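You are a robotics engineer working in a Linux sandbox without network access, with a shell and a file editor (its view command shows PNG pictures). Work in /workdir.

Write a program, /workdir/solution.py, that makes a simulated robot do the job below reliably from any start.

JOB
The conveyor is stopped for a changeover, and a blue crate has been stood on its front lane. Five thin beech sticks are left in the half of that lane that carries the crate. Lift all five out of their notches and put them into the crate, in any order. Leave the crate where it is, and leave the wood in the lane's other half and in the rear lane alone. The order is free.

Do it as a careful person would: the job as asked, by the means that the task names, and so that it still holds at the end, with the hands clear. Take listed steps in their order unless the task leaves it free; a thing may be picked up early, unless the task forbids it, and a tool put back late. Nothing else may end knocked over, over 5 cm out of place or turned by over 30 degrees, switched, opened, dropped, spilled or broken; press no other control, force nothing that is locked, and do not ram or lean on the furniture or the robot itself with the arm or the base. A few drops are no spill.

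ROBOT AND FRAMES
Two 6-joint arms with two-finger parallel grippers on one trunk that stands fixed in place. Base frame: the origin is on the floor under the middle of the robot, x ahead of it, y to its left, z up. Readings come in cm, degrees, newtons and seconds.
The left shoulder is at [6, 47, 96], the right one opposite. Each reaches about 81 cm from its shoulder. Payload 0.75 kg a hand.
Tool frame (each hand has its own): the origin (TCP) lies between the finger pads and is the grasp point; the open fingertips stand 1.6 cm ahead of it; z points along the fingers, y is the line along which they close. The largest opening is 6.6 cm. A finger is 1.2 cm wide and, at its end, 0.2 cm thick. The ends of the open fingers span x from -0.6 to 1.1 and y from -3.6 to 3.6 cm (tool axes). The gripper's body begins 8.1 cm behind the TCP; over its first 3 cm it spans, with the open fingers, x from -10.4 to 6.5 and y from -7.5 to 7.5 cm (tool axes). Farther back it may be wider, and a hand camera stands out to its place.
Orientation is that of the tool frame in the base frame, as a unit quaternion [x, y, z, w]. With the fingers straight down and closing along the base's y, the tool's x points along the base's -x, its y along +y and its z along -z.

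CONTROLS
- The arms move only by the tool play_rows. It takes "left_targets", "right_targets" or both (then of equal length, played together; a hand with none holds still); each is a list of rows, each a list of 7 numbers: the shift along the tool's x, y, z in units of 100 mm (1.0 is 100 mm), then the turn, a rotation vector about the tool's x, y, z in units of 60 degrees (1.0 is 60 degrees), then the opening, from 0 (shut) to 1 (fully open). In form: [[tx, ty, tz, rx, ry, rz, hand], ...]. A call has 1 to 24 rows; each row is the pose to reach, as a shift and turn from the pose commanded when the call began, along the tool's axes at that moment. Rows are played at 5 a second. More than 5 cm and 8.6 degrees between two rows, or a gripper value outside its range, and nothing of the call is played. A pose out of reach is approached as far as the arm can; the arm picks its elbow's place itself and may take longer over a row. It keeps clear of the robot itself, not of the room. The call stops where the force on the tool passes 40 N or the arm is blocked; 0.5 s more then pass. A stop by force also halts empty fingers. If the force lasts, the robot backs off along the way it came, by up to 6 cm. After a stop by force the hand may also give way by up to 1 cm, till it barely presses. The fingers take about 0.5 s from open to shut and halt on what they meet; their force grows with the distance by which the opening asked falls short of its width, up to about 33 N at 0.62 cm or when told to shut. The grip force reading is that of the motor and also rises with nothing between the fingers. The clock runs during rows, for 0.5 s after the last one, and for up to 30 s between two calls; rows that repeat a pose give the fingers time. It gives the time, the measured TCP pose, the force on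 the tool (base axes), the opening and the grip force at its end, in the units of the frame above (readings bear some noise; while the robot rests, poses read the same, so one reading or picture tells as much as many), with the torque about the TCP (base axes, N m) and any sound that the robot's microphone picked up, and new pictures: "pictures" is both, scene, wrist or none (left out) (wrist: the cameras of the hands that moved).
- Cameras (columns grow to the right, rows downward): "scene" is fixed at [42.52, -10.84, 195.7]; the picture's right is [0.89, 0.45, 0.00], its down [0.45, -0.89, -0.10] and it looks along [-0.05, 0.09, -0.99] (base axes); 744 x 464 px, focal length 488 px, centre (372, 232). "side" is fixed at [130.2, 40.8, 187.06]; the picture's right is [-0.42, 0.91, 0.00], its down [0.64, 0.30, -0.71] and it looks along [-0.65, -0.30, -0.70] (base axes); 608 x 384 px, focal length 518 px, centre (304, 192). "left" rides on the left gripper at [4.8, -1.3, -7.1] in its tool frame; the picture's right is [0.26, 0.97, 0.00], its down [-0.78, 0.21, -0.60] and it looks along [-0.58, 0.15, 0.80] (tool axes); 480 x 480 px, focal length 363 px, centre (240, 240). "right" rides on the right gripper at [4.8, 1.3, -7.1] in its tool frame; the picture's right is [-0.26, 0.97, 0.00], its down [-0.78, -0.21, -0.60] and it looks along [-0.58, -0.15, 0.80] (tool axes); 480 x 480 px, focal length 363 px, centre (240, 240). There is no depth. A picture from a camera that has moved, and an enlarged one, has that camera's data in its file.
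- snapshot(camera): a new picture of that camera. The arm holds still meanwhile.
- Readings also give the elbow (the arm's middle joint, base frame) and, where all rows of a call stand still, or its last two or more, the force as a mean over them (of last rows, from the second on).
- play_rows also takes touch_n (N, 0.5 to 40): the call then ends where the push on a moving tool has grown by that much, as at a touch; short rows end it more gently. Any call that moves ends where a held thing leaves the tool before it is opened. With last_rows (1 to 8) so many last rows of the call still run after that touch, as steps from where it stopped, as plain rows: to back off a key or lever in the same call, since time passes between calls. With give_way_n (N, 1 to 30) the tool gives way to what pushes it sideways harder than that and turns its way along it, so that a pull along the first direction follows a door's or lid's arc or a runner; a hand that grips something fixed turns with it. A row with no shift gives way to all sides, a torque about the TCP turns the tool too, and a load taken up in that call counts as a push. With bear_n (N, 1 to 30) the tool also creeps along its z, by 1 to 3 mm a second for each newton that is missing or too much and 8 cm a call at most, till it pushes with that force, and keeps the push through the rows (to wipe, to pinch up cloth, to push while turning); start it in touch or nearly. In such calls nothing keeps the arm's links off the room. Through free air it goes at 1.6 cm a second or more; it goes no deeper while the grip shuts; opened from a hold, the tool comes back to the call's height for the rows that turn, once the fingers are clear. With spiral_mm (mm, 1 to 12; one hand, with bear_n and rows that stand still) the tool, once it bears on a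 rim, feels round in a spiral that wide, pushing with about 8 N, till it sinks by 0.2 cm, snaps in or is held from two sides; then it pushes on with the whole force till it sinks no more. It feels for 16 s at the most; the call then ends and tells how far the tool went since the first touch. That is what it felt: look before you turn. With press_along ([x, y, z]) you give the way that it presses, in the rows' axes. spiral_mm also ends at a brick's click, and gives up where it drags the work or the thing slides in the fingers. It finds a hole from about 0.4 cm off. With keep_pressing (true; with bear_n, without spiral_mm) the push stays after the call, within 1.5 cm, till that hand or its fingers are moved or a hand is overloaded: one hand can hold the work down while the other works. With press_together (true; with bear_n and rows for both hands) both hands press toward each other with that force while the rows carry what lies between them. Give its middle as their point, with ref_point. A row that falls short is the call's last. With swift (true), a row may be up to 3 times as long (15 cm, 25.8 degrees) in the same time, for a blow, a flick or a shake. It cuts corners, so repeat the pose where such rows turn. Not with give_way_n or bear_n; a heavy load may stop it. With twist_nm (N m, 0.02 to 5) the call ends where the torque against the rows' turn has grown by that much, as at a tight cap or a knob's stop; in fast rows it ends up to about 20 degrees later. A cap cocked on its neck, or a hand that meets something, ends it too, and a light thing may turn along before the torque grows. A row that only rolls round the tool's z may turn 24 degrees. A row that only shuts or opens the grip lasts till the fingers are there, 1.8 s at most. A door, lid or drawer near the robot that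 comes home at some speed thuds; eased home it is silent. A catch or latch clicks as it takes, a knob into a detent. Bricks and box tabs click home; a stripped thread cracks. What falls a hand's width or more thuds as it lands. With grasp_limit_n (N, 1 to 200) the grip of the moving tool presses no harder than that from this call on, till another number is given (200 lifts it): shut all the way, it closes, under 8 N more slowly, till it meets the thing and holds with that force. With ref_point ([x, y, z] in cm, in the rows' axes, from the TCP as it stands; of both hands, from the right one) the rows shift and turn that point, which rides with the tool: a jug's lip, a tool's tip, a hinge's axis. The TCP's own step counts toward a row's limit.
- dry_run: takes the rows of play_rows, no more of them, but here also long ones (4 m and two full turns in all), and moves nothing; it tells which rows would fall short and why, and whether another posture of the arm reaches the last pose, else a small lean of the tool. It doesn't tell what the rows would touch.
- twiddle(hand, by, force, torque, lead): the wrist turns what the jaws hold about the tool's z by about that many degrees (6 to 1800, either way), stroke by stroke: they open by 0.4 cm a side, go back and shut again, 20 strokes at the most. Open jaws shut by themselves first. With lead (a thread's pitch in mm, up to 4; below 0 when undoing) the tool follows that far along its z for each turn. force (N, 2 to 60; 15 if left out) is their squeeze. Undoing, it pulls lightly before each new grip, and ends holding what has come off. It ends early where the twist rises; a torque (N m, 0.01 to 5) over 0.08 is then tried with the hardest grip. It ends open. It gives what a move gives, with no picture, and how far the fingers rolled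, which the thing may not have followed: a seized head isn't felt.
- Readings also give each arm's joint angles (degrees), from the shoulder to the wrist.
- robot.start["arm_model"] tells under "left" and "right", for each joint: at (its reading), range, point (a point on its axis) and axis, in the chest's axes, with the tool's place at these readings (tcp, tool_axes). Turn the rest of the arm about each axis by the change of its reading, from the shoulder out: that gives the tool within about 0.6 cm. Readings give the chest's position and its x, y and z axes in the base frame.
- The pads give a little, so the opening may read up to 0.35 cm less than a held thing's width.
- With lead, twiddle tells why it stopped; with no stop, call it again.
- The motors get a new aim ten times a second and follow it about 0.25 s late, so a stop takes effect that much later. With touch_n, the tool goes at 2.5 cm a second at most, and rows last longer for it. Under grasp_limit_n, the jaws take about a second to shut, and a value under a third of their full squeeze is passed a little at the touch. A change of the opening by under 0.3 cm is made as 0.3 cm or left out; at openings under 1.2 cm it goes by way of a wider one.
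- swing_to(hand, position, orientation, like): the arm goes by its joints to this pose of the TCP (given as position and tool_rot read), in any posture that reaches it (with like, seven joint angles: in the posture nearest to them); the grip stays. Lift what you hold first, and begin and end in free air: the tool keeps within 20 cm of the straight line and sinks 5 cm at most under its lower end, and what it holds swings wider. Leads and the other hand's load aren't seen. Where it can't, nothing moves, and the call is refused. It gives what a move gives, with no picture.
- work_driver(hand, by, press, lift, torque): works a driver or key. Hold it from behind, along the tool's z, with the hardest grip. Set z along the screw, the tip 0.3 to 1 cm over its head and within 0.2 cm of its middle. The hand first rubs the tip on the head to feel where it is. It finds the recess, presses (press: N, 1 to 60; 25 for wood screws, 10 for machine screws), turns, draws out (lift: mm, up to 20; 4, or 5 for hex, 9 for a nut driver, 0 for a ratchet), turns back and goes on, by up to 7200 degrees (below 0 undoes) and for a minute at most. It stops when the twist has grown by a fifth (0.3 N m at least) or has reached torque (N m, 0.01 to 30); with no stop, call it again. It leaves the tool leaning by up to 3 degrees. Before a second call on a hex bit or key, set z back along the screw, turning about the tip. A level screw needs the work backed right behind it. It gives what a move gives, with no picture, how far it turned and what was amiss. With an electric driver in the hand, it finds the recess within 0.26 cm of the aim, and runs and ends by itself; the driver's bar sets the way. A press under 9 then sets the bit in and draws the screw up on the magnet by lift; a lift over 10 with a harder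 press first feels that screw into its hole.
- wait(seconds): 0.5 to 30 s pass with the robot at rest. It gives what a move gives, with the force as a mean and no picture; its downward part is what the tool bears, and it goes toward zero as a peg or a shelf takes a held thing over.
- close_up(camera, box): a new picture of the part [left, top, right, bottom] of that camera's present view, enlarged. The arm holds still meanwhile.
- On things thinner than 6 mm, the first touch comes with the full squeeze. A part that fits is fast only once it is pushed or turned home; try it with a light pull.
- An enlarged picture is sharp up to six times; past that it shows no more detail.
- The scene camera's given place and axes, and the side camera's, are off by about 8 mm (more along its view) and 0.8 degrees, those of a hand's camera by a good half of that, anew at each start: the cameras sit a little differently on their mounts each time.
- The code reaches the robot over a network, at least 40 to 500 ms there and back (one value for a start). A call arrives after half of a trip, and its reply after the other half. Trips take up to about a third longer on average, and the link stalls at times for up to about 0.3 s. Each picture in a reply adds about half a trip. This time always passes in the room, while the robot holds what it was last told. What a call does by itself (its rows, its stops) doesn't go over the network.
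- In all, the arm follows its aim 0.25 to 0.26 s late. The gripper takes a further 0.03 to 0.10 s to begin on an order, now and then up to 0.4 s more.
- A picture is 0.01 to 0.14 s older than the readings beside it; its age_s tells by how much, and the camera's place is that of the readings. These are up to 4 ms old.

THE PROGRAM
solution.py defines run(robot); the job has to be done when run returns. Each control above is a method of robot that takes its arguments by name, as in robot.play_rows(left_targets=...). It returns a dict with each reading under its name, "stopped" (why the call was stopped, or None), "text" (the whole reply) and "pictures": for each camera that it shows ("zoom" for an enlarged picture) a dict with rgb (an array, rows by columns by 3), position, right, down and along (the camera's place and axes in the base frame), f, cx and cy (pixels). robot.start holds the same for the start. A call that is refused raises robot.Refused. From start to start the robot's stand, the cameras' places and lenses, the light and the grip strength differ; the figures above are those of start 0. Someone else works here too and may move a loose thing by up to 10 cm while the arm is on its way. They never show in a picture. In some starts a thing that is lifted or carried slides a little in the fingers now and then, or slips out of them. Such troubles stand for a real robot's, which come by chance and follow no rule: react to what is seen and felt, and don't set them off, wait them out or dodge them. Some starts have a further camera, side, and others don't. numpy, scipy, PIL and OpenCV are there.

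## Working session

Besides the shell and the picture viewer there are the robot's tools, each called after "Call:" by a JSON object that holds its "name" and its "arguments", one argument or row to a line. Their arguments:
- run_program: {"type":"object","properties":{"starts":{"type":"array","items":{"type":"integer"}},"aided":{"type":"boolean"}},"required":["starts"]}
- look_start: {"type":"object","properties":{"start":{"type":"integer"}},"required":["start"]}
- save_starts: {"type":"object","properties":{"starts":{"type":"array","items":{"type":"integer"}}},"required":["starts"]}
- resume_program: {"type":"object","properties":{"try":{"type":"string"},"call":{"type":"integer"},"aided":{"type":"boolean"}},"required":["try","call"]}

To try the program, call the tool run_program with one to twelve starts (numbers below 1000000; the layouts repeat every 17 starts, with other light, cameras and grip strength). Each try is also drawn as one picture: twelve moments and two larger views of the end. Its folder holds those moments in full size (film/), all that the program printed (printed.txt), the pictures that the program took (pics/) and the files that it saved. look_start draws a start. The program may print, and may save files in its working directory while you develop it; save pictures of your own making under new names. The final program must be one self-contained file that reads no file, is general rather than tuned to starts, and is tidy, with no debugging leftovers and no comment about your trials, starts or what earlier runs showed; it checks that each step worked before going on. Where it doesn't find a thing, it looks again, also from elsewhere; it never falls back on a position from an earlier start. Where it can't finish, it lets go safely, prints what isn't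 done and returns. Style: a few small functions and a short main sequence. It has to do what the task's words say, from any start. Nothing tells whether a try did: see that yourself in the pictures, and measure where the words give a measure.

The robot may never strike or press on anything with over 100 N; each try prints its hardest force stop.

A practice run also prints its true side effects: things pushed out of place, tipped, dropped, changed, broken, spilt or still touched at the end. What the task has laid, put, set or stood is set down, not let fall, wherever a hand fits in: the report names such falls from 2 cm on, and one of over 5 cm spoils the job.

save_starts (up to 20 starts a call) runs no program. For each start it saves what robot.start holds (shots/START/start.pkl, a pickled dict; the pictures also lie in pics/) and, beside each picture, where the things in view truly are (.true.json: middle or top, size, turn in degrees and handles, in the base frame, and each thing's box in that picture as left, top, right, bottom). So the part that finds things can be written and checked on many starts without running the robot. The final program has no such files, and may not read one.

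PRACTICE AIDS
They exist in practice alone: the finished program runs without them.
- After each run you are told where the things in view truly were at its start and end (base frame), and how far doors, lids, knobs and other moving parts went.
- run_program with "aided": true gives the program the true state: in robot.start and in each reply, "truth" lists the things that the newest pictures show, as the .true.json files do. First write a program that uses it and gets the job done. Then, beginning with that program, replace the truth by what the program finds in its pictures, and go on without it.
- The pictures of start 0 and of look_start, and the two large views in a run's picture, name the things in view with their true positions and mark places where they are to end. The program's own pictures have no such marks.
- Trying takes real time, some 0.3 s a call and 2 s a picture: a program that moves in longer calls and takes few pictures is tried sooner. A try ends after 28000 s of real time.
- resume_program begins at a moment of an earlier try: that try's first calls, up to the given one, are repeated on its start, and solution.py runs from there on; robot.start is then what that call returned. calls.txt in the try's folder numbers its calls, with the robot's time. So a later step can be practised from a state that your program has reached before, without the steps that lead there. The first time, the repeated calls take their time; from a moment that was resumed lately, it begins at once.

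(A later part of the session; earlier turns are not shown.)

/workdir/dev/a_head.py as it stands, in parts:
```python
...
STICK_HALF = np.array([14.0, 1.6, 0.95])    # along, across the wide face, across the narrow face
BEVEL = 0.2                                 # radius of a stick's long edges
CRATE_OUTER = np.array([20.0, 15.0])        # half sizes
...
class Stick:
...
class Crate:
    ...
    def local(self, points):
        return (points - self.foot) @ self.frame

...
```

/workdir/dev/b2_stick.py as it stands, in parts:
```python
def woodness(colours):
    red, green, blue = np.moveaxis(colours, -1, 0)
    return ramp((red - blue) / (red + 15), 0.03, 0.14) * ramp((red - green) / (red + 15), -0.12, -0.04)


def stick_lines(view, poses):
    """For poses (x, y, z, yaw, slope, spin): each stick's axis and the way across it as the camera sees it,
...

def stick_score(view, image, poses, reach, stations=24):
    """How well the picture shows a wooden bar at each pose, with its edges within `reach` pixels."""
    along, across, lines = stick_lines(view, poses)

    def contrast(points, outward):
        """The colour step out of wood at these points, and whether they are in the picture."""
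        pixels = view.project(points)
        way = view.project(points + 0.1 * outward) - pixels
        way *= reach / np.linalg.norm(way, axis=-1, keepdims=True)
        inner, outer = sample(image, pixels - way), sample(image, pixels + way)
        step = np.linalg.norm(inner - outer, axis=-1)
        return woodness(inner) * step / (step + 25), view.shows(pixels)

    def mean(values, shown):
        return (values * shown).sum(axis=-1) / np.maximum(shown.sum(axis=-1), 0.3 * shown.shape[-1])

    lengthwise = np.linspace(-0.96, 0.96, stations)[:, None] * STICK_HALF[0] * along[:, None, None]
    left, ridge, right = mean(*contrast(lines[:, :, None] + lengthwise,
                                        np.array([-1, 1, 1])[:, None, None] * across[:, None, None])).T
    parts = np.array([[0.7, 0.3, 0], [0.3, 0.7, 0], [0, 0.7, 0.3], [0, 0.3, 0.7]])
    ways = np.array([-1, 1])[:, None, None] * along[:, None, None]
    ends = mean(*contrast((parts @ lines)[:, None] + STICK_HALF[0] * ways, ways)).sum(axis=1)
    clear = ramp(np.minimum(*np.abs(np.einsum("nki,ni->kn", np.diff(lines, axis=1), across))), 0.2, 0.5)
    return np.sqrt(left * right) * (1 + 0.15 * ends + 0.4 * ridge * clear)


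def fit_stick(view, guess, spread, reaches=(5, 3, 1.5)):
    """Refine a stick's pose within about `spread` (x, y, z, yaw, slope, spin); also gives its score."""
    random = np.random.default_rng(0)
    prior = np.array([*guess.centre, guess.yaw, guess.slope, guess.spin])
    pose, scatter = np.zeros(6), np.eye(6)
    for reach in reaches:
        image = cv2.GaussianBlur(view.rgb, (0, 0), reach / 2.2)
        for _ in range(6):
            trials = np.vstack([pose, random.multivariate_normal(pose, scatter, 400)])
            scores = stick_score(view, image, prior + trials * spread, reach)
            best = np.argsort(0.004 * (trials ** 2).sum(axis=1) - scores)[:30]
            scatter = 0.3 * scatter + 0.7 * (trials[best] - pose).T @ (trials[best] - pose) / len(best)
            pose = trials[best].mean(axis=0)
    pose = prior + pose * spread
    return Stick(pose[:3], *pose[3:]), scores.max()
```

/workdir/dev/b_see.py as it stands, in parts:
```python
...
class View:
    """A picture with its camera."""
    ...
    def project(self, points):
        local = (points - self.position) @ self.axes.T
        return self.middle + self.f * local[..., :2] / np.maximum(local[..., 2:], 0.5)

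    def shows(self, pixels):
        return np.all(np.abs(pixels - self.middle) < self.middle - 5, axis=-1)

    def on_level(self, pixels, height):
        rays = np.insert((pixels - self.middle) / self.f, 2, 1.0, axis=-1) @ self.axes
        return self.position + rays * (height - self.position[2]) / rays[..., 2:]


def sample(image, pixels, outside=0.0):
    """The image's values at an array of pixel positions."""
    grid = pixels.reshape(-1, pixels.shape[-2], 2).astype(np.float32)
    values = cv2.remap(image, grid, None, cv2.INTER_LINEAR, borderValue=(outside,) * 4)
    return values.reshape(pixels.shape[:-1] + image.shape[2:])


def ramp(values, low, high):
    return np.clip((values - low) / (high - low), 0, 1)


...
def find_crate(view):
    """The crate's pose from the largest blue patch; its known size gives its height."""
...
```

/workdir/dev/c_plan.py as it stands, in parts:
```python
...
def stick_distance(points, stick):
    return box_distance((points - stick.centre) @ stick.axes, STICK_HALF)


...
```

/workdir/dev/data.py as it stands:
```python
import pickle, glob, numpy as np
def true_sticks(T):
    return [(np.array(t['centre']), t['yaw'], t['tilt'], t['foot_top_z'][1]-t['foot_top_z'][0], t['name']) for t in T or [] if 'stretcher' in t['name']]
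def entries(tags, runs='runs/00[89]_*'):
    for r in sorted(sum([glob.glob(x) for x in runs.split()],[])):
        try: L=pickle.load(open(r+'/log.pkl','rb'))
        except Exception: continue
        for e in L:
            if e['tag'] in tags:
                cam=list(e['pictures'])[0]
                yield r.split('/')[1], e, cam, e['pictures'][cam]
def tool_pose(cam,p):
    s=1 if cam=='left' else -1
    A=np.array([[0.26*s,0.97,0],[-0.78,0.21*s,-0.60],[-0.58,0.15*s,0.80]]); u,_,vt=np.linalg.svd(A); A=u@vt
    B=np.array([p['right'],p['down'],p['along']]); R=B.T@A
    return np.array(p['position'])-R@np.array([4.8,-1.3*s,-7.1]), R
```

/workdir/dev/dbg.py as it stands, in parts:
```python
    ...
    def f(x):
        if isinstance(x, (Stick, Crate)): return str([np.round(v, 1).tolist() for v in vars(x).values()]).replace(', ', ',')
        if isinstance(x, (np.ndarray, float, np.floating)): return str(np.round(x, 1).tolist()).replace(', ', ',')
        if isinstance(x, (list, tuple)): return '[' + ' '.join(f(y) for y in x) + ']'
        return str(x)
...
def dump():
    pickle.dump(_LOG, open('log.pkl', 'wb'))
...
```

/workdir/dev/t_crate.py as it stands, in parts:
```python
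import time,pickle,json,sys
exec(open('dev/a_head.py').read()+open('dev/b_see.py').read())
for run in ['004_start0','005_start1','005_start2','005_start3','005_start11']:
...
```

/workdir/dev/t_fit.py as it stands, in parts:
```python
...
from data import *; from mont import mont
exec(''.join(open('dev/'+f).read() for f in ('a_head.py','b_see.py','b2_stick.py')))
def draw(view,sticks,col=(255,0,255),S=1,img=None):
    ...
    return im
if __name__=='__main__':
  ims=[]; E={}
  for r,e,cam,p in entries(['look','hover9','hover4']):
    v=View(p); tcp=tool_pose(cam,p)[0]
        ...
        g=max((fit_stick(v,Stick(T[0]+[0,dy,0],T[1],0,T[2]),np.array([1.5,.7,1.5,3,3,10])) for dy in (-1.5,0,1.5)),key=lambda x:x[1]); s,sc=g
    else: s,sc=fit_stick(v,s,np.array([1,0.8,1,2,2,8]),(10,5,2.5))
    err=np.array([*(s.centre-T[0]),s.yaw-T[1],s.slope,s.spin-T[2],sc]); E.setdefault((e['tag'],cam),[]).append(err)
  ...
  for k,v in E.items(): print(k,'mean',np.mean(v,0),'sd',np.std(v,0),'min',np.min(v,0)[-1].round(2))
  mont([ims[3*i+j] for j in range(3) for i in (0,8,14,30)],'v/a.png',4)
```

View /workdir/v/a.png

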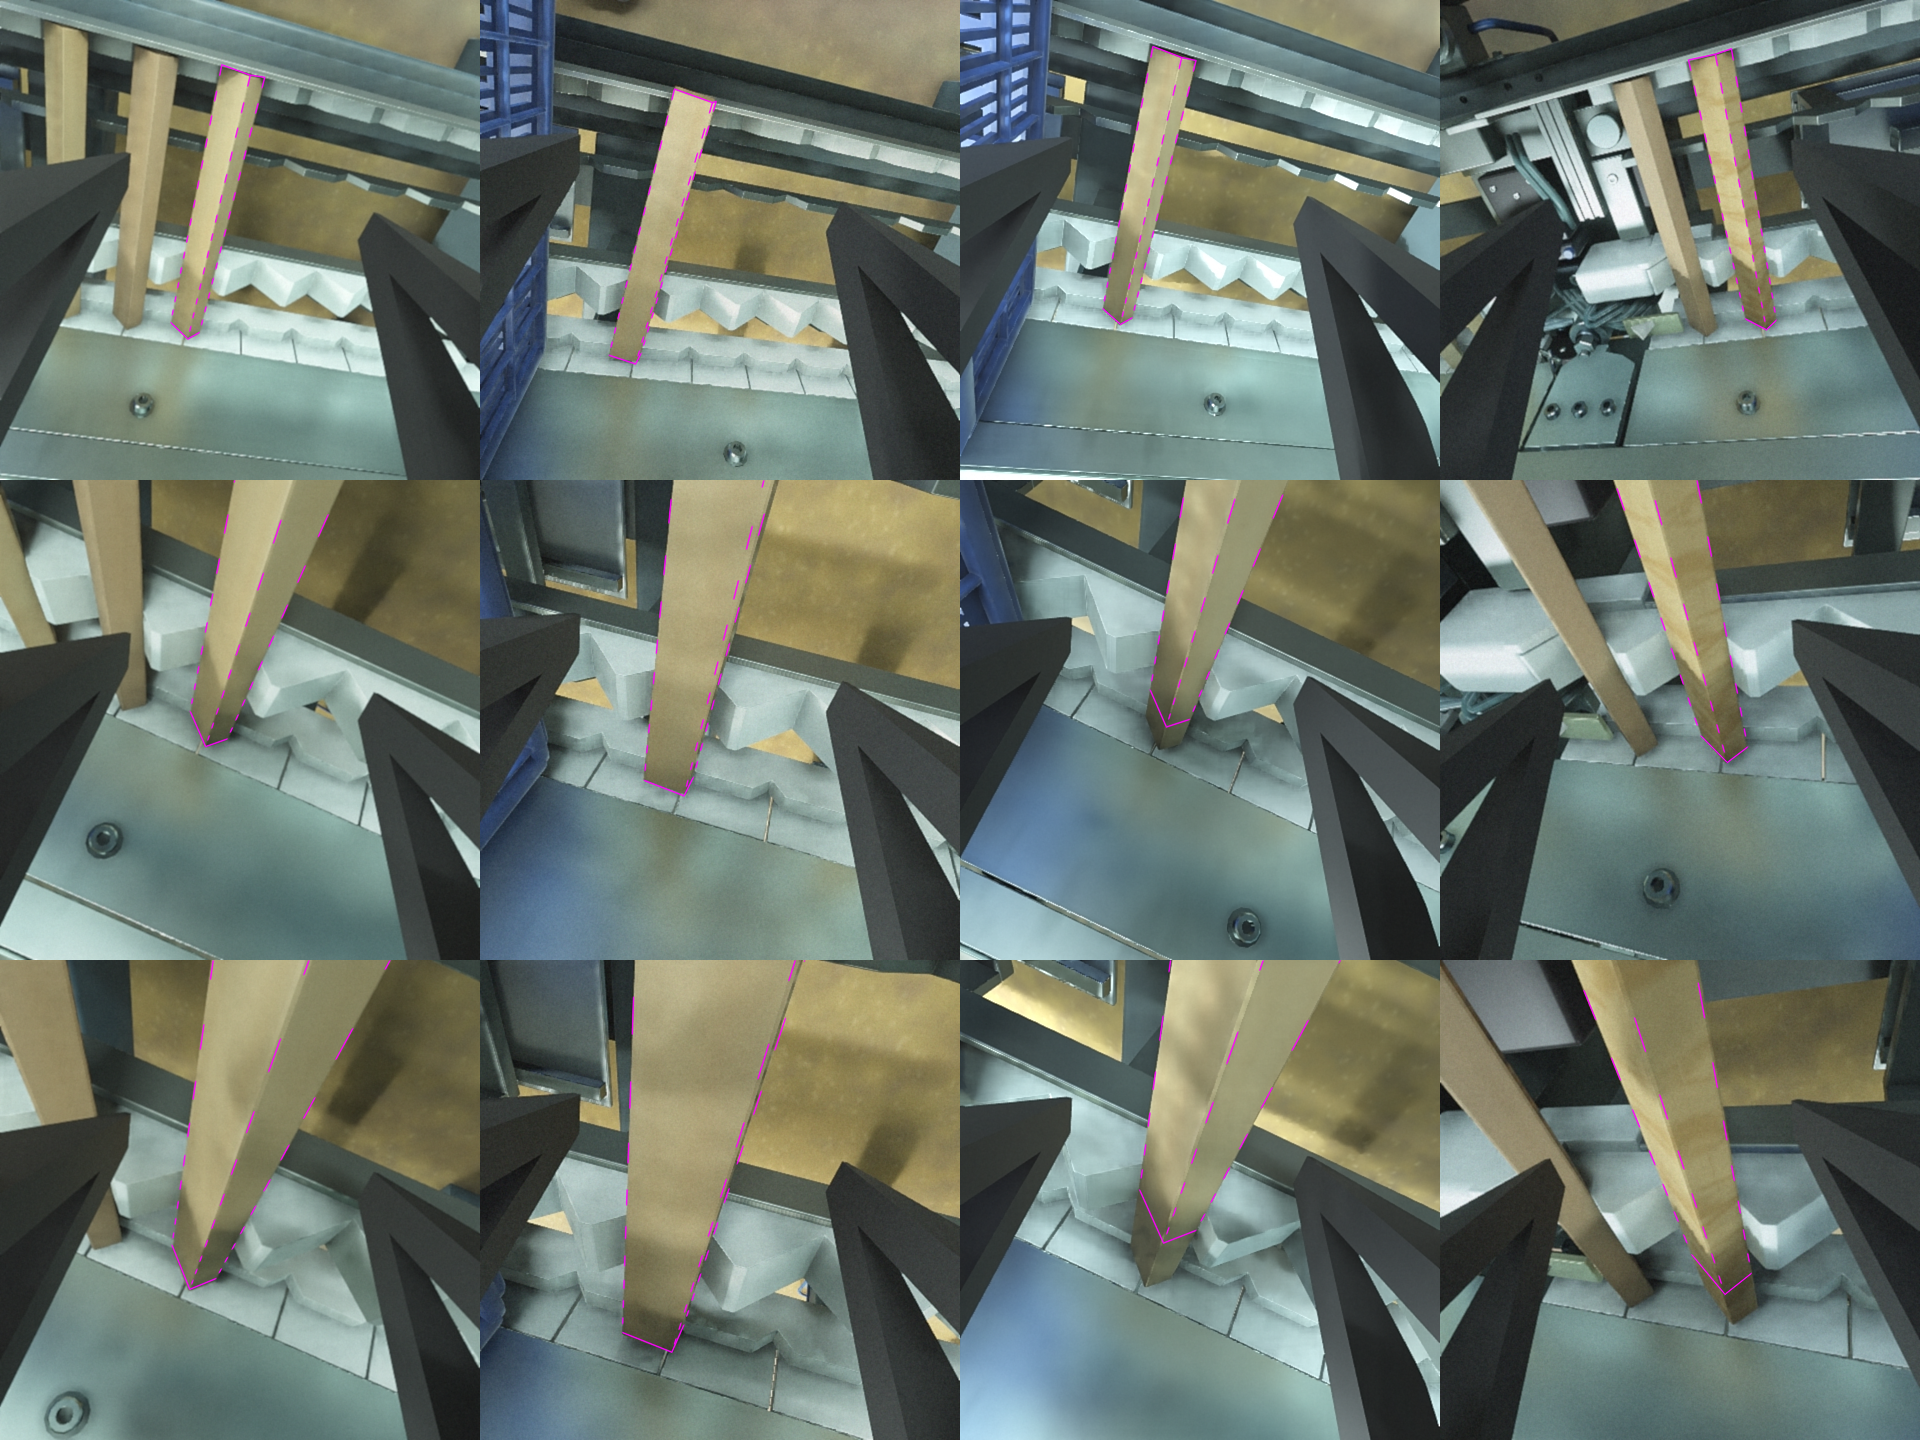

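```bash
cd /workdir; python3 - <<'E'
s=open('dev/b2_stick.py').read()
a=s.index('def stick_score'); b=s.index('def fit_stick')
s=s[:a]+'''def stick_score(view, image, poses, reach, stations=24):
    """How well the picture shows a wooden bar at each pose, with its edges within `reach` pixels."""
    along, across, lines = stick_lines(view, poses)

    def contrast(points, outward, shade):
        """The mean colour step out of wood along rows of points; `shade` weighs a step in brightness."""
        pixels = view.project(points)
        way = view.project(points + 0.1 * outward) - pixels
        way *= reach / np.linalg.norm(way, axis=-1, keepdims=True)
        inner, outer = sample(image, pixels - way), sample(image, pixels + way)
        red, green, blue = np.moveaxis(inner - outer, -1, 0)
        step = np.sqrt((red - blue) ** 2 + 2 * (red - green) ** 2 + (shade * green) ** 2) / (inner[..., 0] + 30)
        shown = view.shows(pixels)
        return ((woodness(inner) * step / (step + KS) * shown).sum(axis=-1)
                / np.maximum(shown.sum(axis=-1), 0.3 * shown.shape[-1]))

    points = lines[:, :, None] + np.linspace(-0.96, 0.96, stations)[:, None] * STICK_HALF[0] * along[:, None, None]
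    left, ridge, right = (contrast(points[:, line], side * across[:, None], shade)
                          for line, side, shade in ((0, -1, SH), (1, 1, 2.0), (2, 1, SH)))
    top = np.array([[0.7, 0.3, 0], [0.3, 0.7, 0], [0, 0.7, 0.3], [0, 0.3, 0.7]]) @ lines
    ends = sum(contrast(top + STICK_HALF[0] * way, way, 0.2) for way in (along[:, None], -along[:, None]))
    apart = ramp(np.minimum(*np.abs(np.einsum("nki,ni->kn", np.diff(lines, axis=1), across))), 0.2, 0.5)
    return np.sqrt(left * right) * (1 + WE * ends + WR * ridge * apart)


'''+s[b:]
s="KS, SH, WE, WR = 0.12, 0.6, 0.2, 0.3\n"+s
open('dev/b2_stick.py','w').write(s)
s=open('dev/t_fit.py').read()
s=s.replace("if __name__=='__main__':\n","if __name__=='__main__':\n  import os; exec(os.environ.get('SET',''))\n")
open('dev/t_fit.py','w').write(s)
E
(SET="BEVEL=0.2" python3 dev/t_fit.py > /tmp/o1 &  SET="BEVEL=0.1" python3 dev/t_fit.py > /tmp/o2; wait); cat /tmp/o1 /tmp/o2
```

```text
('look', 'left') mean [-0.06 -0.37  0.24  0.65  0.32 -1.95  0.93] sd [0.86 0.85 1.   1.29 2.24 3.59 0.04] min 0.85
('hover9', 'left') mean [-0.49  0.27  0.32  1.05  1.   -0.58  0.91] sd [0.86 0.41 0.47 1.35 1.83 1.94 0.03] min 0.83
('hover4', 'left') mean [-0.92  0.28  0.31  1.01  1.29 -0.41  0.86] sd [1.76 0.39 0.41 1.35 1.94 2.59 0.07] min 0.7
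('look', 'right') mean [-0.39  0.98  0.12 -0.05 -0.01 -0.8   1.01] sd [0.61 0.51 0.54 1.04 1.38 2.13 0.04] min 0.92
('hover9', 'right') mean [-0.84  0.25  0.21 -0.48  0.69  1.03  0.97] sd [0.64 0.35 0.56 1.1  1.32 1.57 0.05] min 0.89
('hover4', 'right') mean [-0.87  0.17  0.26 -0.71  0.87  1.42  0.93] sd [0.69 0.35 0.54 1.1  1.09 1.53 0.06] min 0.79
('look', 'left') mean [ 0.01 -0.37 -0.24  0.65 -1.19 -1.03  0.93] sd [0.88 0.86 0.95 1.26 2.05 3.3  0.04] min 0.82
('hover9', 'left') mean [-0.18  0.15 -0.11  1.37 -0.06 -1.01  0.91] sd [0.88 0.42 0.46 1.38 2.   1.55 0.03] min 0.83
('hover4', 'left') mean [-0.55  0.2   0.02  1.16  0.75 -0.86  0.86] sd [1.74 0.41 0.38 1.41 2.1  1.63 0.07] min 0.72
('look', 'right') mean [-0.35  0.98 -0.17 -0.04 -0.95  0.17  1.01] sd [0.61 0.51 0.52 1.05 1.18 2.61 0.05] min 0.9
('hover9', 'right') mean [-0.53  0.11 -0.22 -0.16 -0.19  0.18  0.97] sd [0.64 0.34 0.55 1.03 1.22 1.48 0.04] min 0.89
('hover4', 'right') mean [-0.45  0.01 -0.09 -0.45  0.22  0.15  0.93] sd [0.66 0.37 0.57 1.12 1.14 1.21 0.05] min 0.79
```

```bash
cd /workdir; sed -i 's/^BEVEL = 0.2 /BEVEL = 0.12/' dev/a_head.py; python3 dev/t_fit.py v | awk 'NR<=96' | sed 's/\[/ /;s/\]/ /' | awk '{k=(NR-1)%3; if(k==0) printf "%s %s ", substr($1,5), substr($2,1,1); printf "| %5.1f %4.1f %4.1f y%4.1f s%4.1f r%4.0f %.2f ", $4,$5,$6,$7,$8,$9,$10; if(k==2) printf "\n"}'
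```

```text
start11 l |  -0.4  0.8 -0.5 y 1.1 s 0.7 r  -3 0.95 |  -0.3  0.2 -0.0 y 1.1 s 1.3 r  -1 0.94 |  -0.5  0.2  0.1 y 1.1 s 1.5 r  -2 0.91 
start11 l |  -0.5  1.0 -0.7 y 1.2 s-0.5 r  -4 0.90 |  -0.5  0.5 -0.2 y 1.3 s 1.1 r  -1 0.89 |   0.0  0.5 -0.1 y 1.3 s 1.9 r  -2 0.89 
start11 l |  -0.6  1.0  0.6 y 1.3 s 3.8 r   3 0.99 |  -0.7  0.5  0.2 y 1.0 s 2.8 r   1 0.89 |  -0.3  0.5  0.1 y 1.1 s 2.7 r   2 0.83 
start11 r |  -0.5  0.4 -0.3 y 1.4 s-1.1 r  -3 1.05 |  -0.5 -0.2  0.0 y 1.2 s 0.3 r  -1 1.04 |  -0.3 -0.2  0.1 y 0.8 s 1.0 r  -1 1.00 
start11 r |  -0.6  0.5  0.2 y 1.3 s 1.1 r   1 1.04 |  -0.4 -0.2  0.1 y 0.4 s 1.5 r  -1 0.95 |  -0.4 -0.1  0.1 y 0.3 s 1.3 r  -0 0.92 
start3 l |   1.7 -0.3  1.3 y 2.1 s-4.9 r  -2 0.92 |   0.5  1.1  0.3 y 3.9 s-2.0 r   1 0.93 |   0.5  1.1  0.5 y 3.5 s-1.0 r   2 0.93 
start3 l |   1.4 -0.7  1.9 y 2.1 s-2.7 r  -0 0.88 |   0.4  1.0  0.7 y 3.8 s-2.1 r   1 0.91 |   0.0  0.9  0.7 y 3.7 s-1.9 r   2 0.92 
start3 l |   1.3 -1.2  1.5 y 2.3 s-3.5 r  -1 0.95 |   0.7  0.6  0.8 y 3.4 s-1.7 r   1 0.95 |   0.7  0.6  0.7 y 3.3 s-1.5 r   1 0.91 
start3 l |   1.4 -1.0  1.0 y 2.0 s-1.8 r   5 0.87 |   0.6 -0.4  1.0 y 2.5 s-0.1 r  -2 0.93 |   0.9 -0.3  1.0 y 2.5 s 1.2 r  -3 0.92 
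start3 r |  -1.0  0.6  0.1 y-0.4 s-0.8 r  -3 1.03 |  -1.0  0.3  0.3 y-1.0 s 0.5 r  -1 1.02 |  -1.4  0.4  0.6 y-1.0 s 0.7 r  -0 0.99 
start3 r |  -1.2  0.7 -0.1 y-0.5 s-1.2 r  -2 0.98 |  -1.2  0.2  0.2 y-0.8 s 0.0 r  -1 0.94 |  -1.3  0.4  0.5 y-1.4 s 0.8 r   0 0.89 
start3 r |  -1.0  0.8  0.6 y-0.5 s-3.2 r   0 1.01 |  -0.5  0.3  1.2 y 0.0 s-2.8 r   0 0.94 |  -0.4  0.1  1.3 y-0.1 s-2.9 r  -0 0.93 
start7 l |  -0.7 -1.6 -1.2 y-0.5 s 0.2 r  -9 0.95 |   0.0  0.0 -0.3 y 0.7 s-0.5 r  -3 0.91 |   0.1  0.2 -0.2 y 0.7 s 0.5 r  -3 0.85 
start7 l |  -0.9 -1.5 -1.1 y-0.6 s 0.8 r  -3 0.93 |   0.0  0.2 -0.2 y 0.8 s 0.9 r  -2 0.88 |   0.1  0.4 -0.3 y 0.8 s 1.6 r  -3 0.79 
start7 l |  -1.1 -1.3 -0.8 y-0.9 s 2.2 r  -4 1.00 |  -1.9  0.2 -0.3 y 0.5 s 2.4 r  -2 0.86 |  -3.6  0.3 -0.2 y 0.6 s 2.7 r  -4 0.78 
start7 r |   0.2  1.6 -0.0 y-1.6 s-2.6 r  -2 1.06 |  -0.5  0.9 -0.0 y-1.5 s-1.1 r   1 1.04 |  -0.2  0.7  0.1 y-2.0 s-0.1 r   1 0.99 
start7 r |   0.4  1.6  0.2 y-1.7 s-2.0 r   2 0.90 |   0.3  0.8 -0.6 y-2.0 s 0.7 r   1 0.89 |   0.4  0.6 -0.1 y-2.4 s 0.8 r   2 0.79 
start13 l |   0.7 -0.6  0.1 y 0.9 s-3.8 r  -2 0.95 |   0.3 -0.2 -0.2 y 1.8 s-1.5 r   0 0.92 |  -0.6 -0.2  0.1 y 1.7 s-1.6 r   1 0.93 
start13 l |   0.6 -0.9 -0.0 y 1.1 s-4.6 r  -3 0.89 |   0.2 -0.4 -0.2 y 2.2 s-2.7 r  -1 0.90 |  -0.7 -0.3  0.2 y 1.8 s-2.0 r   1 0.92 
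start13 l |   0.4 -1.2  0.7 y 1.1 s-2.2 r   1 0.98 |   0.2 -0.5  0.2 y 1.3 s-1.2 r   0 0.94 |   0.3 -0.5  0.5 y 0.9 s 0.0 r   1 0.92 
start13 r |   0.7  0.7 -1.2 y-0.2 s-1.9 r  -2 0.98 |   0.3 -0.1 -0.9 y 0.3 s-0.8 r   0 0.99 |   0.6 -0.2 -0.7 y-0.3 s 0.7 r   1 0.96 
start13 r |   0.7  0.7 -0.5 y-0.4 s-0.2 r   2 0.95 |   0.3 -0.0 -0.7 y-0.0 s-0.2 r   1 0.96 |   0.9 -0.2 -0.7 y-0.4 s 0.5 r   1 0.92 
start28 l |  -0.2  0.5 -1.1 y 1.2 s-0.2 r   0 0.91 |  -1.4 -0.2 -0.6 y 1.0 s 1.8 r  -3 0.87 |  -2.4 -0.2 -0.3 y 0.9 s 3.1 r  -3 0.73 
start28 l |  -0.3  0.7 -1.1 y 1.2 s-0.1 r   1 0.82 |  -1.6  0.1 -0.4 y 1.4 s 5.0 r  -4 0.84 |  -4.0  0.0 -0.2 y 0.9 s 6.0 r  -3 0.76 
start28 l |  -0.3  0.8 -0.9 y 1.1 s 0.7 r   4 0.92 |  -2.9 -0.0 -0.6 y 0.4 s 3.7 r  -3 0.86 |  -6.7 -0.1 -0.4 y 0.7 s 3.6 r  -7 0.75 
start28 r |  -0.5  0.7 -0.3 y 1.3 s-1.1 r  -1 1.07 |  -0.8 -0.0 -0.2 y 1.5 s-0.7 r  -1 1.01 |  -1.0  0.0 -0.1 y 1.2 s-0.0 r  -1 0.98 
start28 r |  -0.6  0.9  0.2 y 1.4 s 0.8 r   1 1.05 |  -0.7  0.0  0.0 y 0.6 s 0.9 r  -0 0.96 |  -0.7  0.0 -0.0 y 0.6 s 0.8 r  -0 0.92 
start6 l |  -0.7 -0.5 -0.8 y-1.5 s-0.9 r  -5 0.97 |  -0.6  0.2 -0.4 y-0.7 s-1.9 r  -1 0.93 |  -0.5  0.3 -0.3 y-1.2 s-0.8 r  -1 0.90 
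start6 l |  -0.8 -0.5 -0.4 y-1.5 s 0.6 r  -1 0.91 |   0.0  0.2 -0.3 y-1.3 s 0.1 r  -0 0.91 |   0.2  0.2 -0.3 y-1.4 s 0.3 r  -1 0.90 
start6 l |  -0.8 -0.5 -0.8 y-1.5 s-0.7 r  -0 0.97 |  -0.8  0.3 -0.1 y-1.0 s-0.8 r   1 0.96 |  -0.7  0.3 -0.1 y-1.2 s 0.2 r   1 0.90 
start6 r |  -0.7  1.8 -0.9 y-0.3 s-0.9 r  -0 1.03 |  -1.7 -0.1 -0.7 y-0.1 s-1.0 r   2 1.01 |  -1.3 -0.4 -0.6 y-0.8 s 0.1 r   2 0.97 
start6 r |  -0.6  1.9 -0.1 y-0.2 s 1.4 r   5 0.98 |  -1.5 -0.0 -0.5 y-1.5 s 2.5 r   4 0.91 |  -1.1 -0.5 -0.6 y-1.7 s 2.0 r   3 0.88 
```

```bash
cd /workdir; sed -i 's/for i in (0,8,14,30)\]/for i in eval(os.environ.get("PICK","0,8,14,30"))]/' dev/t_fit.py; PICK=14,22,23,24 python3 dev/t_fit.py >/dev/null; python3 -c "
from PIL import Image; im=Image.open('v/a.png'); im.crop((0,480,1920,1440)).save('v/a.png')"
```

```text
(no output)
```

View /workdir/v/a.png

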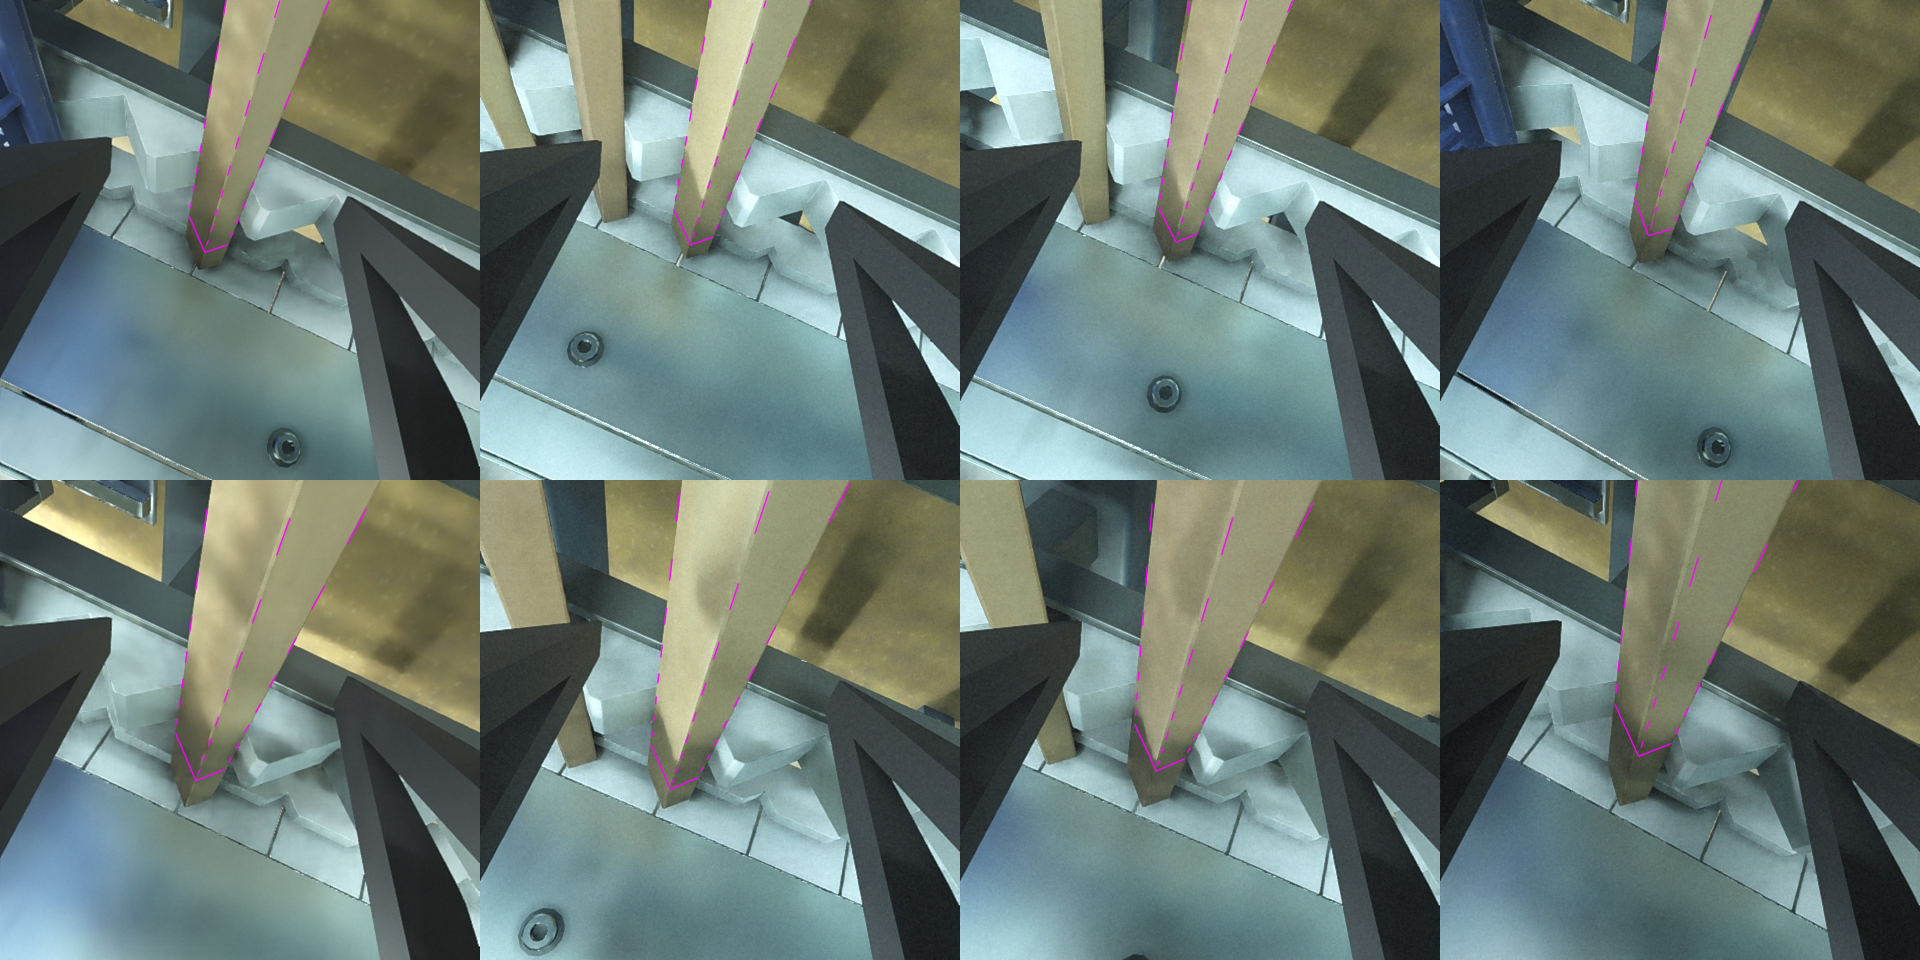

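```bash
cd /workdir; python3 - <<'E'
s=open('dev/b2_stick.py').read()
s=s.replace("ramp((red - blue) / (red + 15), 0.03, 0.14) * ramp((red - green) / (red + 15), -0.12, -0.04)","ramp((red - blue) / (red + 15), W0, W1) * ramp((red - green) / (red + 15), -0.25, -0.15)")
s=s.replace("KS, SH, WE, WR = 0.12, 0.6, 0.2, 0.3","KS, SH, WE, WR, W0, W1, OUT, PR = 0.12, 0.6, 0.25, 0.3, 0.0, 0.12, 0.7, 0.004")
s=s.replace("def contrast(points, outward, shade):","def contrast(points, outward, shade, alone=0.0):")
s=s.replace("(woodness(inner) * step / (step + KS) * shown)","(woodness(inner) * (1 - alone * woodness(outer)) * step / (step + KS) * shown)")
s=s.replace("way, way, 0.2)","way, way, 0.2, OUT)")
s=s.replace("0.004 * (trials","PR * (trials")
open('dev/b2_stick.py','w').write(s)
s=open('dev/t_fit.py').read()
s=s.replace("np.array([1,0.8,1,2,2,8]),(10,5,2.5))","np.array([0.7,0.8,0.8,2,2,6]),(12,6,2.5))")
open('dev/t_fit.py','w').write(s)
E
(python3 dev/t_fit.py > /tmp/o1 &  SET="PR=0.008;SH=0.4" python3 dev/t_fit.py > /tmp/o2; wait); cat /tmp/o1 /tmp/o2
```

```text
('look', 'left') mean [-0.02 -0.37 -0.09  0.63 -1.09 -0.92  0.98] sd [0.88 0.86 0.89 1.26 2.34 3.17 0.04] min 0.9
('hover9', 'left') mean [-0.11  0.19 -0.01  1.35 -0.48 -0.2   0.93] sd [0.65 0.43 0.42 1.26 1.35 1.23 0.04] min 0.82
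('hover4', 'left') mean [-0.09  0.24  0.08  1.21  0.24 -0.1   0.89] sd [0.62 0.4  0.38 1.29 1.32 1.44 0.07] min 0.73
('look', 'right') mean [-0.37  0.98 -0.05 -0.07 -0.76 -0.09  1.07] sd [0.62 0.51 0.52 1.05 1.13 2.01 0.03] min 1.01
('hover9', 'right') mean [-0.54  0.14 -0.11 -0.27  0.02  0.34  1.  ] sd [0.56 0.34 0.57 1.07 1.22 1.58 0.04] min 0.94
('hover4', 'right') mean [-0.59  0.06  0.01 -0.48  0.17  0.57  0.96] sd [0.53 0.35 0.53 1.15 1.14 1.29 0.04] min 0.87
('look', 'left') mean [-0.05 -0.37  0.04  0.63 -0.6  -0.64  0.92] sd [0.86 0.85 0.94 1.26 2.01 3.07 0.04] min 0.85
('hover9', 'left') mean [-0.09  0.21  0.03  1.32 -0.3  -0.18  0.9 ] sd [0.64 0.42 0.4  1.28 1.26 1.21 0.04] min 0.79
('hover4', 'left') mean [-0.1   0.24  0.09  1.19  0.3  -0.08  0.87] sd [0.61 0.4  0.38 1.3  1.31 1.39 0.06] min 0.71
('look', 'right') mean [-0.38  0.98  0.01 -0.07 -0.52 -0.05  1.02] sd [0.61 0.51 0.53 1.06 1.14 1.86 0.03] min 0.97
('hover9', 'right') mean [-0.51  0.14 -0.1  -0.29  0.08  0.36  0.98] sd [0.6  0.34 0.57 1.04 1.21 1.61 0.04] min 0.92
('hover4', 'right') mean [-0.45  0.05  0.01 -0.54  0.32  0.47  0.94] sd [0.68 0.35 0.54 1.14 1.1  1.23 0.04] min 0.84
```

```bash
cd /workdir; python3 - <<'E'
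s=open('dev/b2_stick.py').read()
s=s.replace("= 0.12, 0.6, 0.25, 0.3, 0.0, 0.12, 0.7, 0.004","= 0.12, 0.5, 0.25, 0.3, 0.0, 0.12, 0.7, 0.006")
s=s.replace("def fit_stick(view, guess, spread, reaches=(5, 3, 1.5)):","def fit_stick(view, guess, spread):")
s=s.replace("""    for reach in reaches:
        image = cv2.GaussianBlur(view.rgb, (0, 0), reach / 2.2)
""","""    for tolerance in (0.6, 0.3, 0.12):
        image, reach = view.softened(tolerance, guess.centre)
""")
s+='''def find_sticks(view, middle, extent):
    """All sticks that lie about level with `middle` and within `extent` (x, y) of it, with their scores."""
    image, reach = view.softened(0.6, middle)
    xs, ys = np.arange(-extent[0], extent[0] + 0.1, 3.0), np.arange(-extent[1], extent[1] + 0.1, 0.5)
    grids = [np.array([[*(middle + [x, y, 0]), yaw, 0, 45] for x in xs for y in ys]) for yaw in range(-44, 45, 4)]
    poses, scores = np.vstack(grids), np.hstack([stick_score(view, image, grid, reach, 12) for grid in grids])
    found = []
    while scores.max() > 0.4 and len(found) < 12:
        pose = poses[np.argmax(scores)]
        guess = Stick(pose[:3], pose[3])
        found.append(fit_stick(view, guess, np.array([2, 0.5, 1.5, 2, 2, 15])) + (scores.max(),))
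        for taken in (guess, found[-1][0]):
            scores[stick_distance(poses[:, :3], taken) < 2.5] = 0
    return found


'''
open('dev/b2_stick.py','w').write(s)
s=open('dev/b_see.py').read()
s=s.replace('''    def on_level(''','''    def softened(self, tolerance, point):
        """The picture, blurred to suit a tolerance in cm at a point, and that tolerance in pixels."""
        reach = max(tolerance * self.f / np.linalg.norm(point - self.position), 1.2)
        return cv2.GaussianBlur(self.rgb, (0, 0), reach / 2.2), reach

    def on_level(''')
open('dev/b_see.py','w').write(s)
s=open('dev/t_fit.py').read()
s=s.replace(",(12,6,2.5))",")").replace("'b2_stick.py')","'b2_stick.py','c_plan.py')")
open('dev/t_fit.py','w').write(s)
E
cat > dev/t_find.py <<'E'
import sys,time,json,os; sys.path.insert(0,'dev')
from t_fit import *
import t_fit
exec(os.environ.get('SET',''),vars(t_fit))
def cases():
    if sys.argv[1]=='shots':
        for i in range(17):
            S=pickle.load(open(f'shots/{i}/start.pkl','rb')); yield 's%d'%i,S['pictures']['scene'],json.load(open(f'shots/{i}/pics/000_scene.true.json'))['things'],None
    else:
        for r,e,cam,p in entries([sys.argv[1]],*sys.argv[2:3]): yield r[5:]+'#%d'%e['n'],p,e['truth'],cam
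ims=[]
for name,p,T,cam in cases():
    v=View(p); t=time.time(); TS=true_sticks(T)
    if cam in ('left','right'):
        tcp=tool_pose(cam,p)[0]; F=find_sticks(v,np.array([tcp[0]+12,tcp[1],72.5]),(9,16)); c=None
    else:
        c=find_crate(v); F=find_sticks(v,c.foot+[0,0,-1],(15,48))
        F=[f for f in F if abs(c.local(f[0].centre)[1])>15]
        g=[t for t in T if t['name']=='good crate'][0]['top']; TS=[t for t in TS if abs(t[0][1]-g[1])>15]
    out=[]; hit=set()
    for s,sc,s0 in F:
        d=[np.hypot((s.centre-t[0])[0]/3,(s.centre-t[0])[1]) for t in TS] or [9]; k=int(np.argmin(d))
        if d[k]<2.8 and k not in hit: hit.add(k); out.append('%.2f/%.2f'%(s0,sc)+('(%.0f,%.0f,%.0f)'%tuple(s.centre-TS[k][0]) if os.environ.get('V') else ''))
        else: out.append('[FP %.2f/%.2f %.0f,%.0f y%.0f]'%(s0,sc,*s.centre[:2],s.yaw))
    print(name,' '.join(out),'MISS',[t[0][1].round().item() for k,t in enumerate(TS) if k not in hit],'%.1fs'%(time.time()-t))
    ims.append(draw(v,[f[0] for f in F]))
pickle.dump(ims,open('/tmp/ims.pkl','wb'))
E
V=1 python3 dev/t_find.py shots
```

```text
s0 0.83/1.08(0,-1,2) 0.80/1.00(0,-1,2) 0.73/0.87(0,-1,1) 0.67/0.86(0,-1,1) 0.62/0.81(0,-1,1) [FP 0.45/0.35 31,39 y-12] [FP 0.45/0.41 35,23 y6] [FP 0.43/0.35 48,41 y22] [FP 0.43/0.36 36,-41 y43] [FP 0.43/0.29 34,-26 y-39] [FP 0.43/0.35 50,-25 y-37] [FP 0.41/0.41 52,-26 y45] MISS [] 4.4s
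s1 0.85/1.07(1,1,1) 0.79/0.94(2,1,1) 0.71/0.89(2,0,0) 0.66/0.85(2,0,0) 0.59/0.77(2,0,0) [FP 0.47/0.37 38,20 y4] [FP 0.43/0.30 58,39 y36] [FP 0.40/0.29 62,-28 y43] MISS [] 3.1s
s2 0.83/0.93(-2,-1,-3) 0.83/0.94(-2,-1,-3) 0.74/0.89(-1,-0,-0) 0.69/0.79(-1,-0,-0) 0.64/0.72(-1,-0,-0) [FP 0.51/0.47 35,-39 y11] [FP 0.50/0.34 51,46 y37] [FP 0.47/0.42 35,-42 y44] [FP 0.45/0.49 41,25 y-1] [FP 0.42/0.37 37,-28 y-15] [FP 0.41/0.28 60,46 y-44] MISS [] 3.9s
s3 0.71/0.81(-0,-1,-3) 0.70/0.85(-0,-0,-3) 0.68/0.76(-1,-1,-2) 0.66/0.86(-1,-1,-2) 0.53/0.65(-1,-1,-3) MISS [] 2.1s
s4 0.85/0.83(2,1,-1) 0.76/1.08(1,-0,0) 0.74/0.97(1,-0,0) 0.71/0.87(1,-0,-0) 0.68/0.86(2,-0,-0) [FP 0.45/0.59 42,21 y-1] MISS [] 2.4s
s5 0.84/1.05(2,-1,1) 0.71/0.92(2,-2,1) 0.67/0.87(2,-2,0) 0.64/0.80(2,-2,1) 0.60/0.74(2,-2,1) [FP 0.43/0.26 56,-25 y30] [FP 0.41/0.34 38,22 y7] [FP 0.40/0.29 58,42 y39] MISS [] 2.9s
s6 0.73/0.98(0,0,-0) 0.72/1.04(-0,0,-1) 0.72/0.82(-0,0,-1) 0.67/0.84(-0,0,-1) 0.48/0.37(-1,2,-1) [FP 0.45/0.35 30,28 y3] [FP 0.43/0.38 30,-28 y-7] MISS [] 2.7s
s7 0.73/0.97(-1,-2,1) 0.72/0.94(-1,-2,0) [FP 0.69/0.82 53,31 y-0] 0.68/0.80(-2,-3,-1) 0.44/0.64(-3,-1,1) [FP 0.40/0.46 36,20 y0] MISS [34.0] 2.6s
s8 0.73/0.72(1,0,-1) 0.72/0.75(1,-0,-0) 0.70/0.77(1,-0,-1) 0.68/0.69(1,0,-2) 0.55/0.53(1,1,-1) MISS [] 2.2s
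s9 0.81/1.06(1,1,-1) 0.73/0.92(1,1,0) 0.70/0.91(0,1,-0) 0.65/0.85(0,1,-1) 0.57/0.79(1,1,-0) [FP 0.56/0.43 31,26 y4] [FP 0.42/0.37 31,32 y6] [FP 0.40/0.30 31,42 y-13] MISS [] 2.9s
s10 0.82/0.97(-1,0,0) 0.79/1.03(0,1,-0) 0.73/0.97(0,1,0) 0.69/0.94(-1,0,1) 0.63/0.84(-1,0,0) [FP 0.40/0.30 53,37 y22] MISS [] 2.4s
s11 0.87/0.85(-2,0,0) 0.76/1.03(-1,0,1) 0.73/1.04(-1,0,1) 0.70/0.78(-2,1,1) 0.53/0.45(-2,3,1) [FP 0.47/0.33 56,39 y23] [FP 0.41/0.26 57,-27 y32] MISS [] 3.1s
s12 0.80/0.95(1,-1,2) 0.78/1.04(1,-1,1) 0.74/0.83(2,-1,1) 0.67/0.82(1,-1,1) 0.63/0.98(1,-0,1) [FP 0.47/0.51 42,21 y-0] [FP 0.41/0.29 58,39 y43] MISS [] 2.8s
s13 0.86/1.08(-0,-2,1) 0.83/1.05(-0,-1,0) 0.67/0.96(0,-1,1) 0.66/0.92(0,-1,1) 0.64/0.85(0,-1,1) [FP 0.43/0.27 54,44 y46] [FP 0.42/0.32 37,26 y-12] MISS [] 2.8s
s14 0.80/1.03(1,-1,1) 0.70/0.87(1,-1,1) 0.68/0.90(1,-1,-0) 0.66/0.82(1,-1,1) 0.65/0.80(1,-1,1) [FP 0.46/0.29 58,43 y40] MISS [] 2.5s
s15 1.13/1.06(-1,0,-1) 1.09/1.06(-1,0,-1) 0.99/0.99(-1,0,-0) 0.90/0.90(-1,0,-1) 0.78/0.83(-1,0,-1) [FP 0.42/0.29 44,49 y-34] [FP 0.41/0.31 37,-26 y-16] MISS [] 2.8s
s16 0.90/1.03(1,-2,0) 0.83/1.05(1,-2,0) [FP 0.81/0.91 55,36 y-0] 0.78/0.89(1,-3,-0) 0.69/0.78(1,-3,-1) [FP 0.54/0.39 39,-28 y-28] 0.45/0.36(2,2,-3) [FP 0.43/0.36 39,-45 y44] [FP 0.43/0.40 54,-27 y22] [FP 0.41/0.38 36,-32 y7] MISS [] 3.2s
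```

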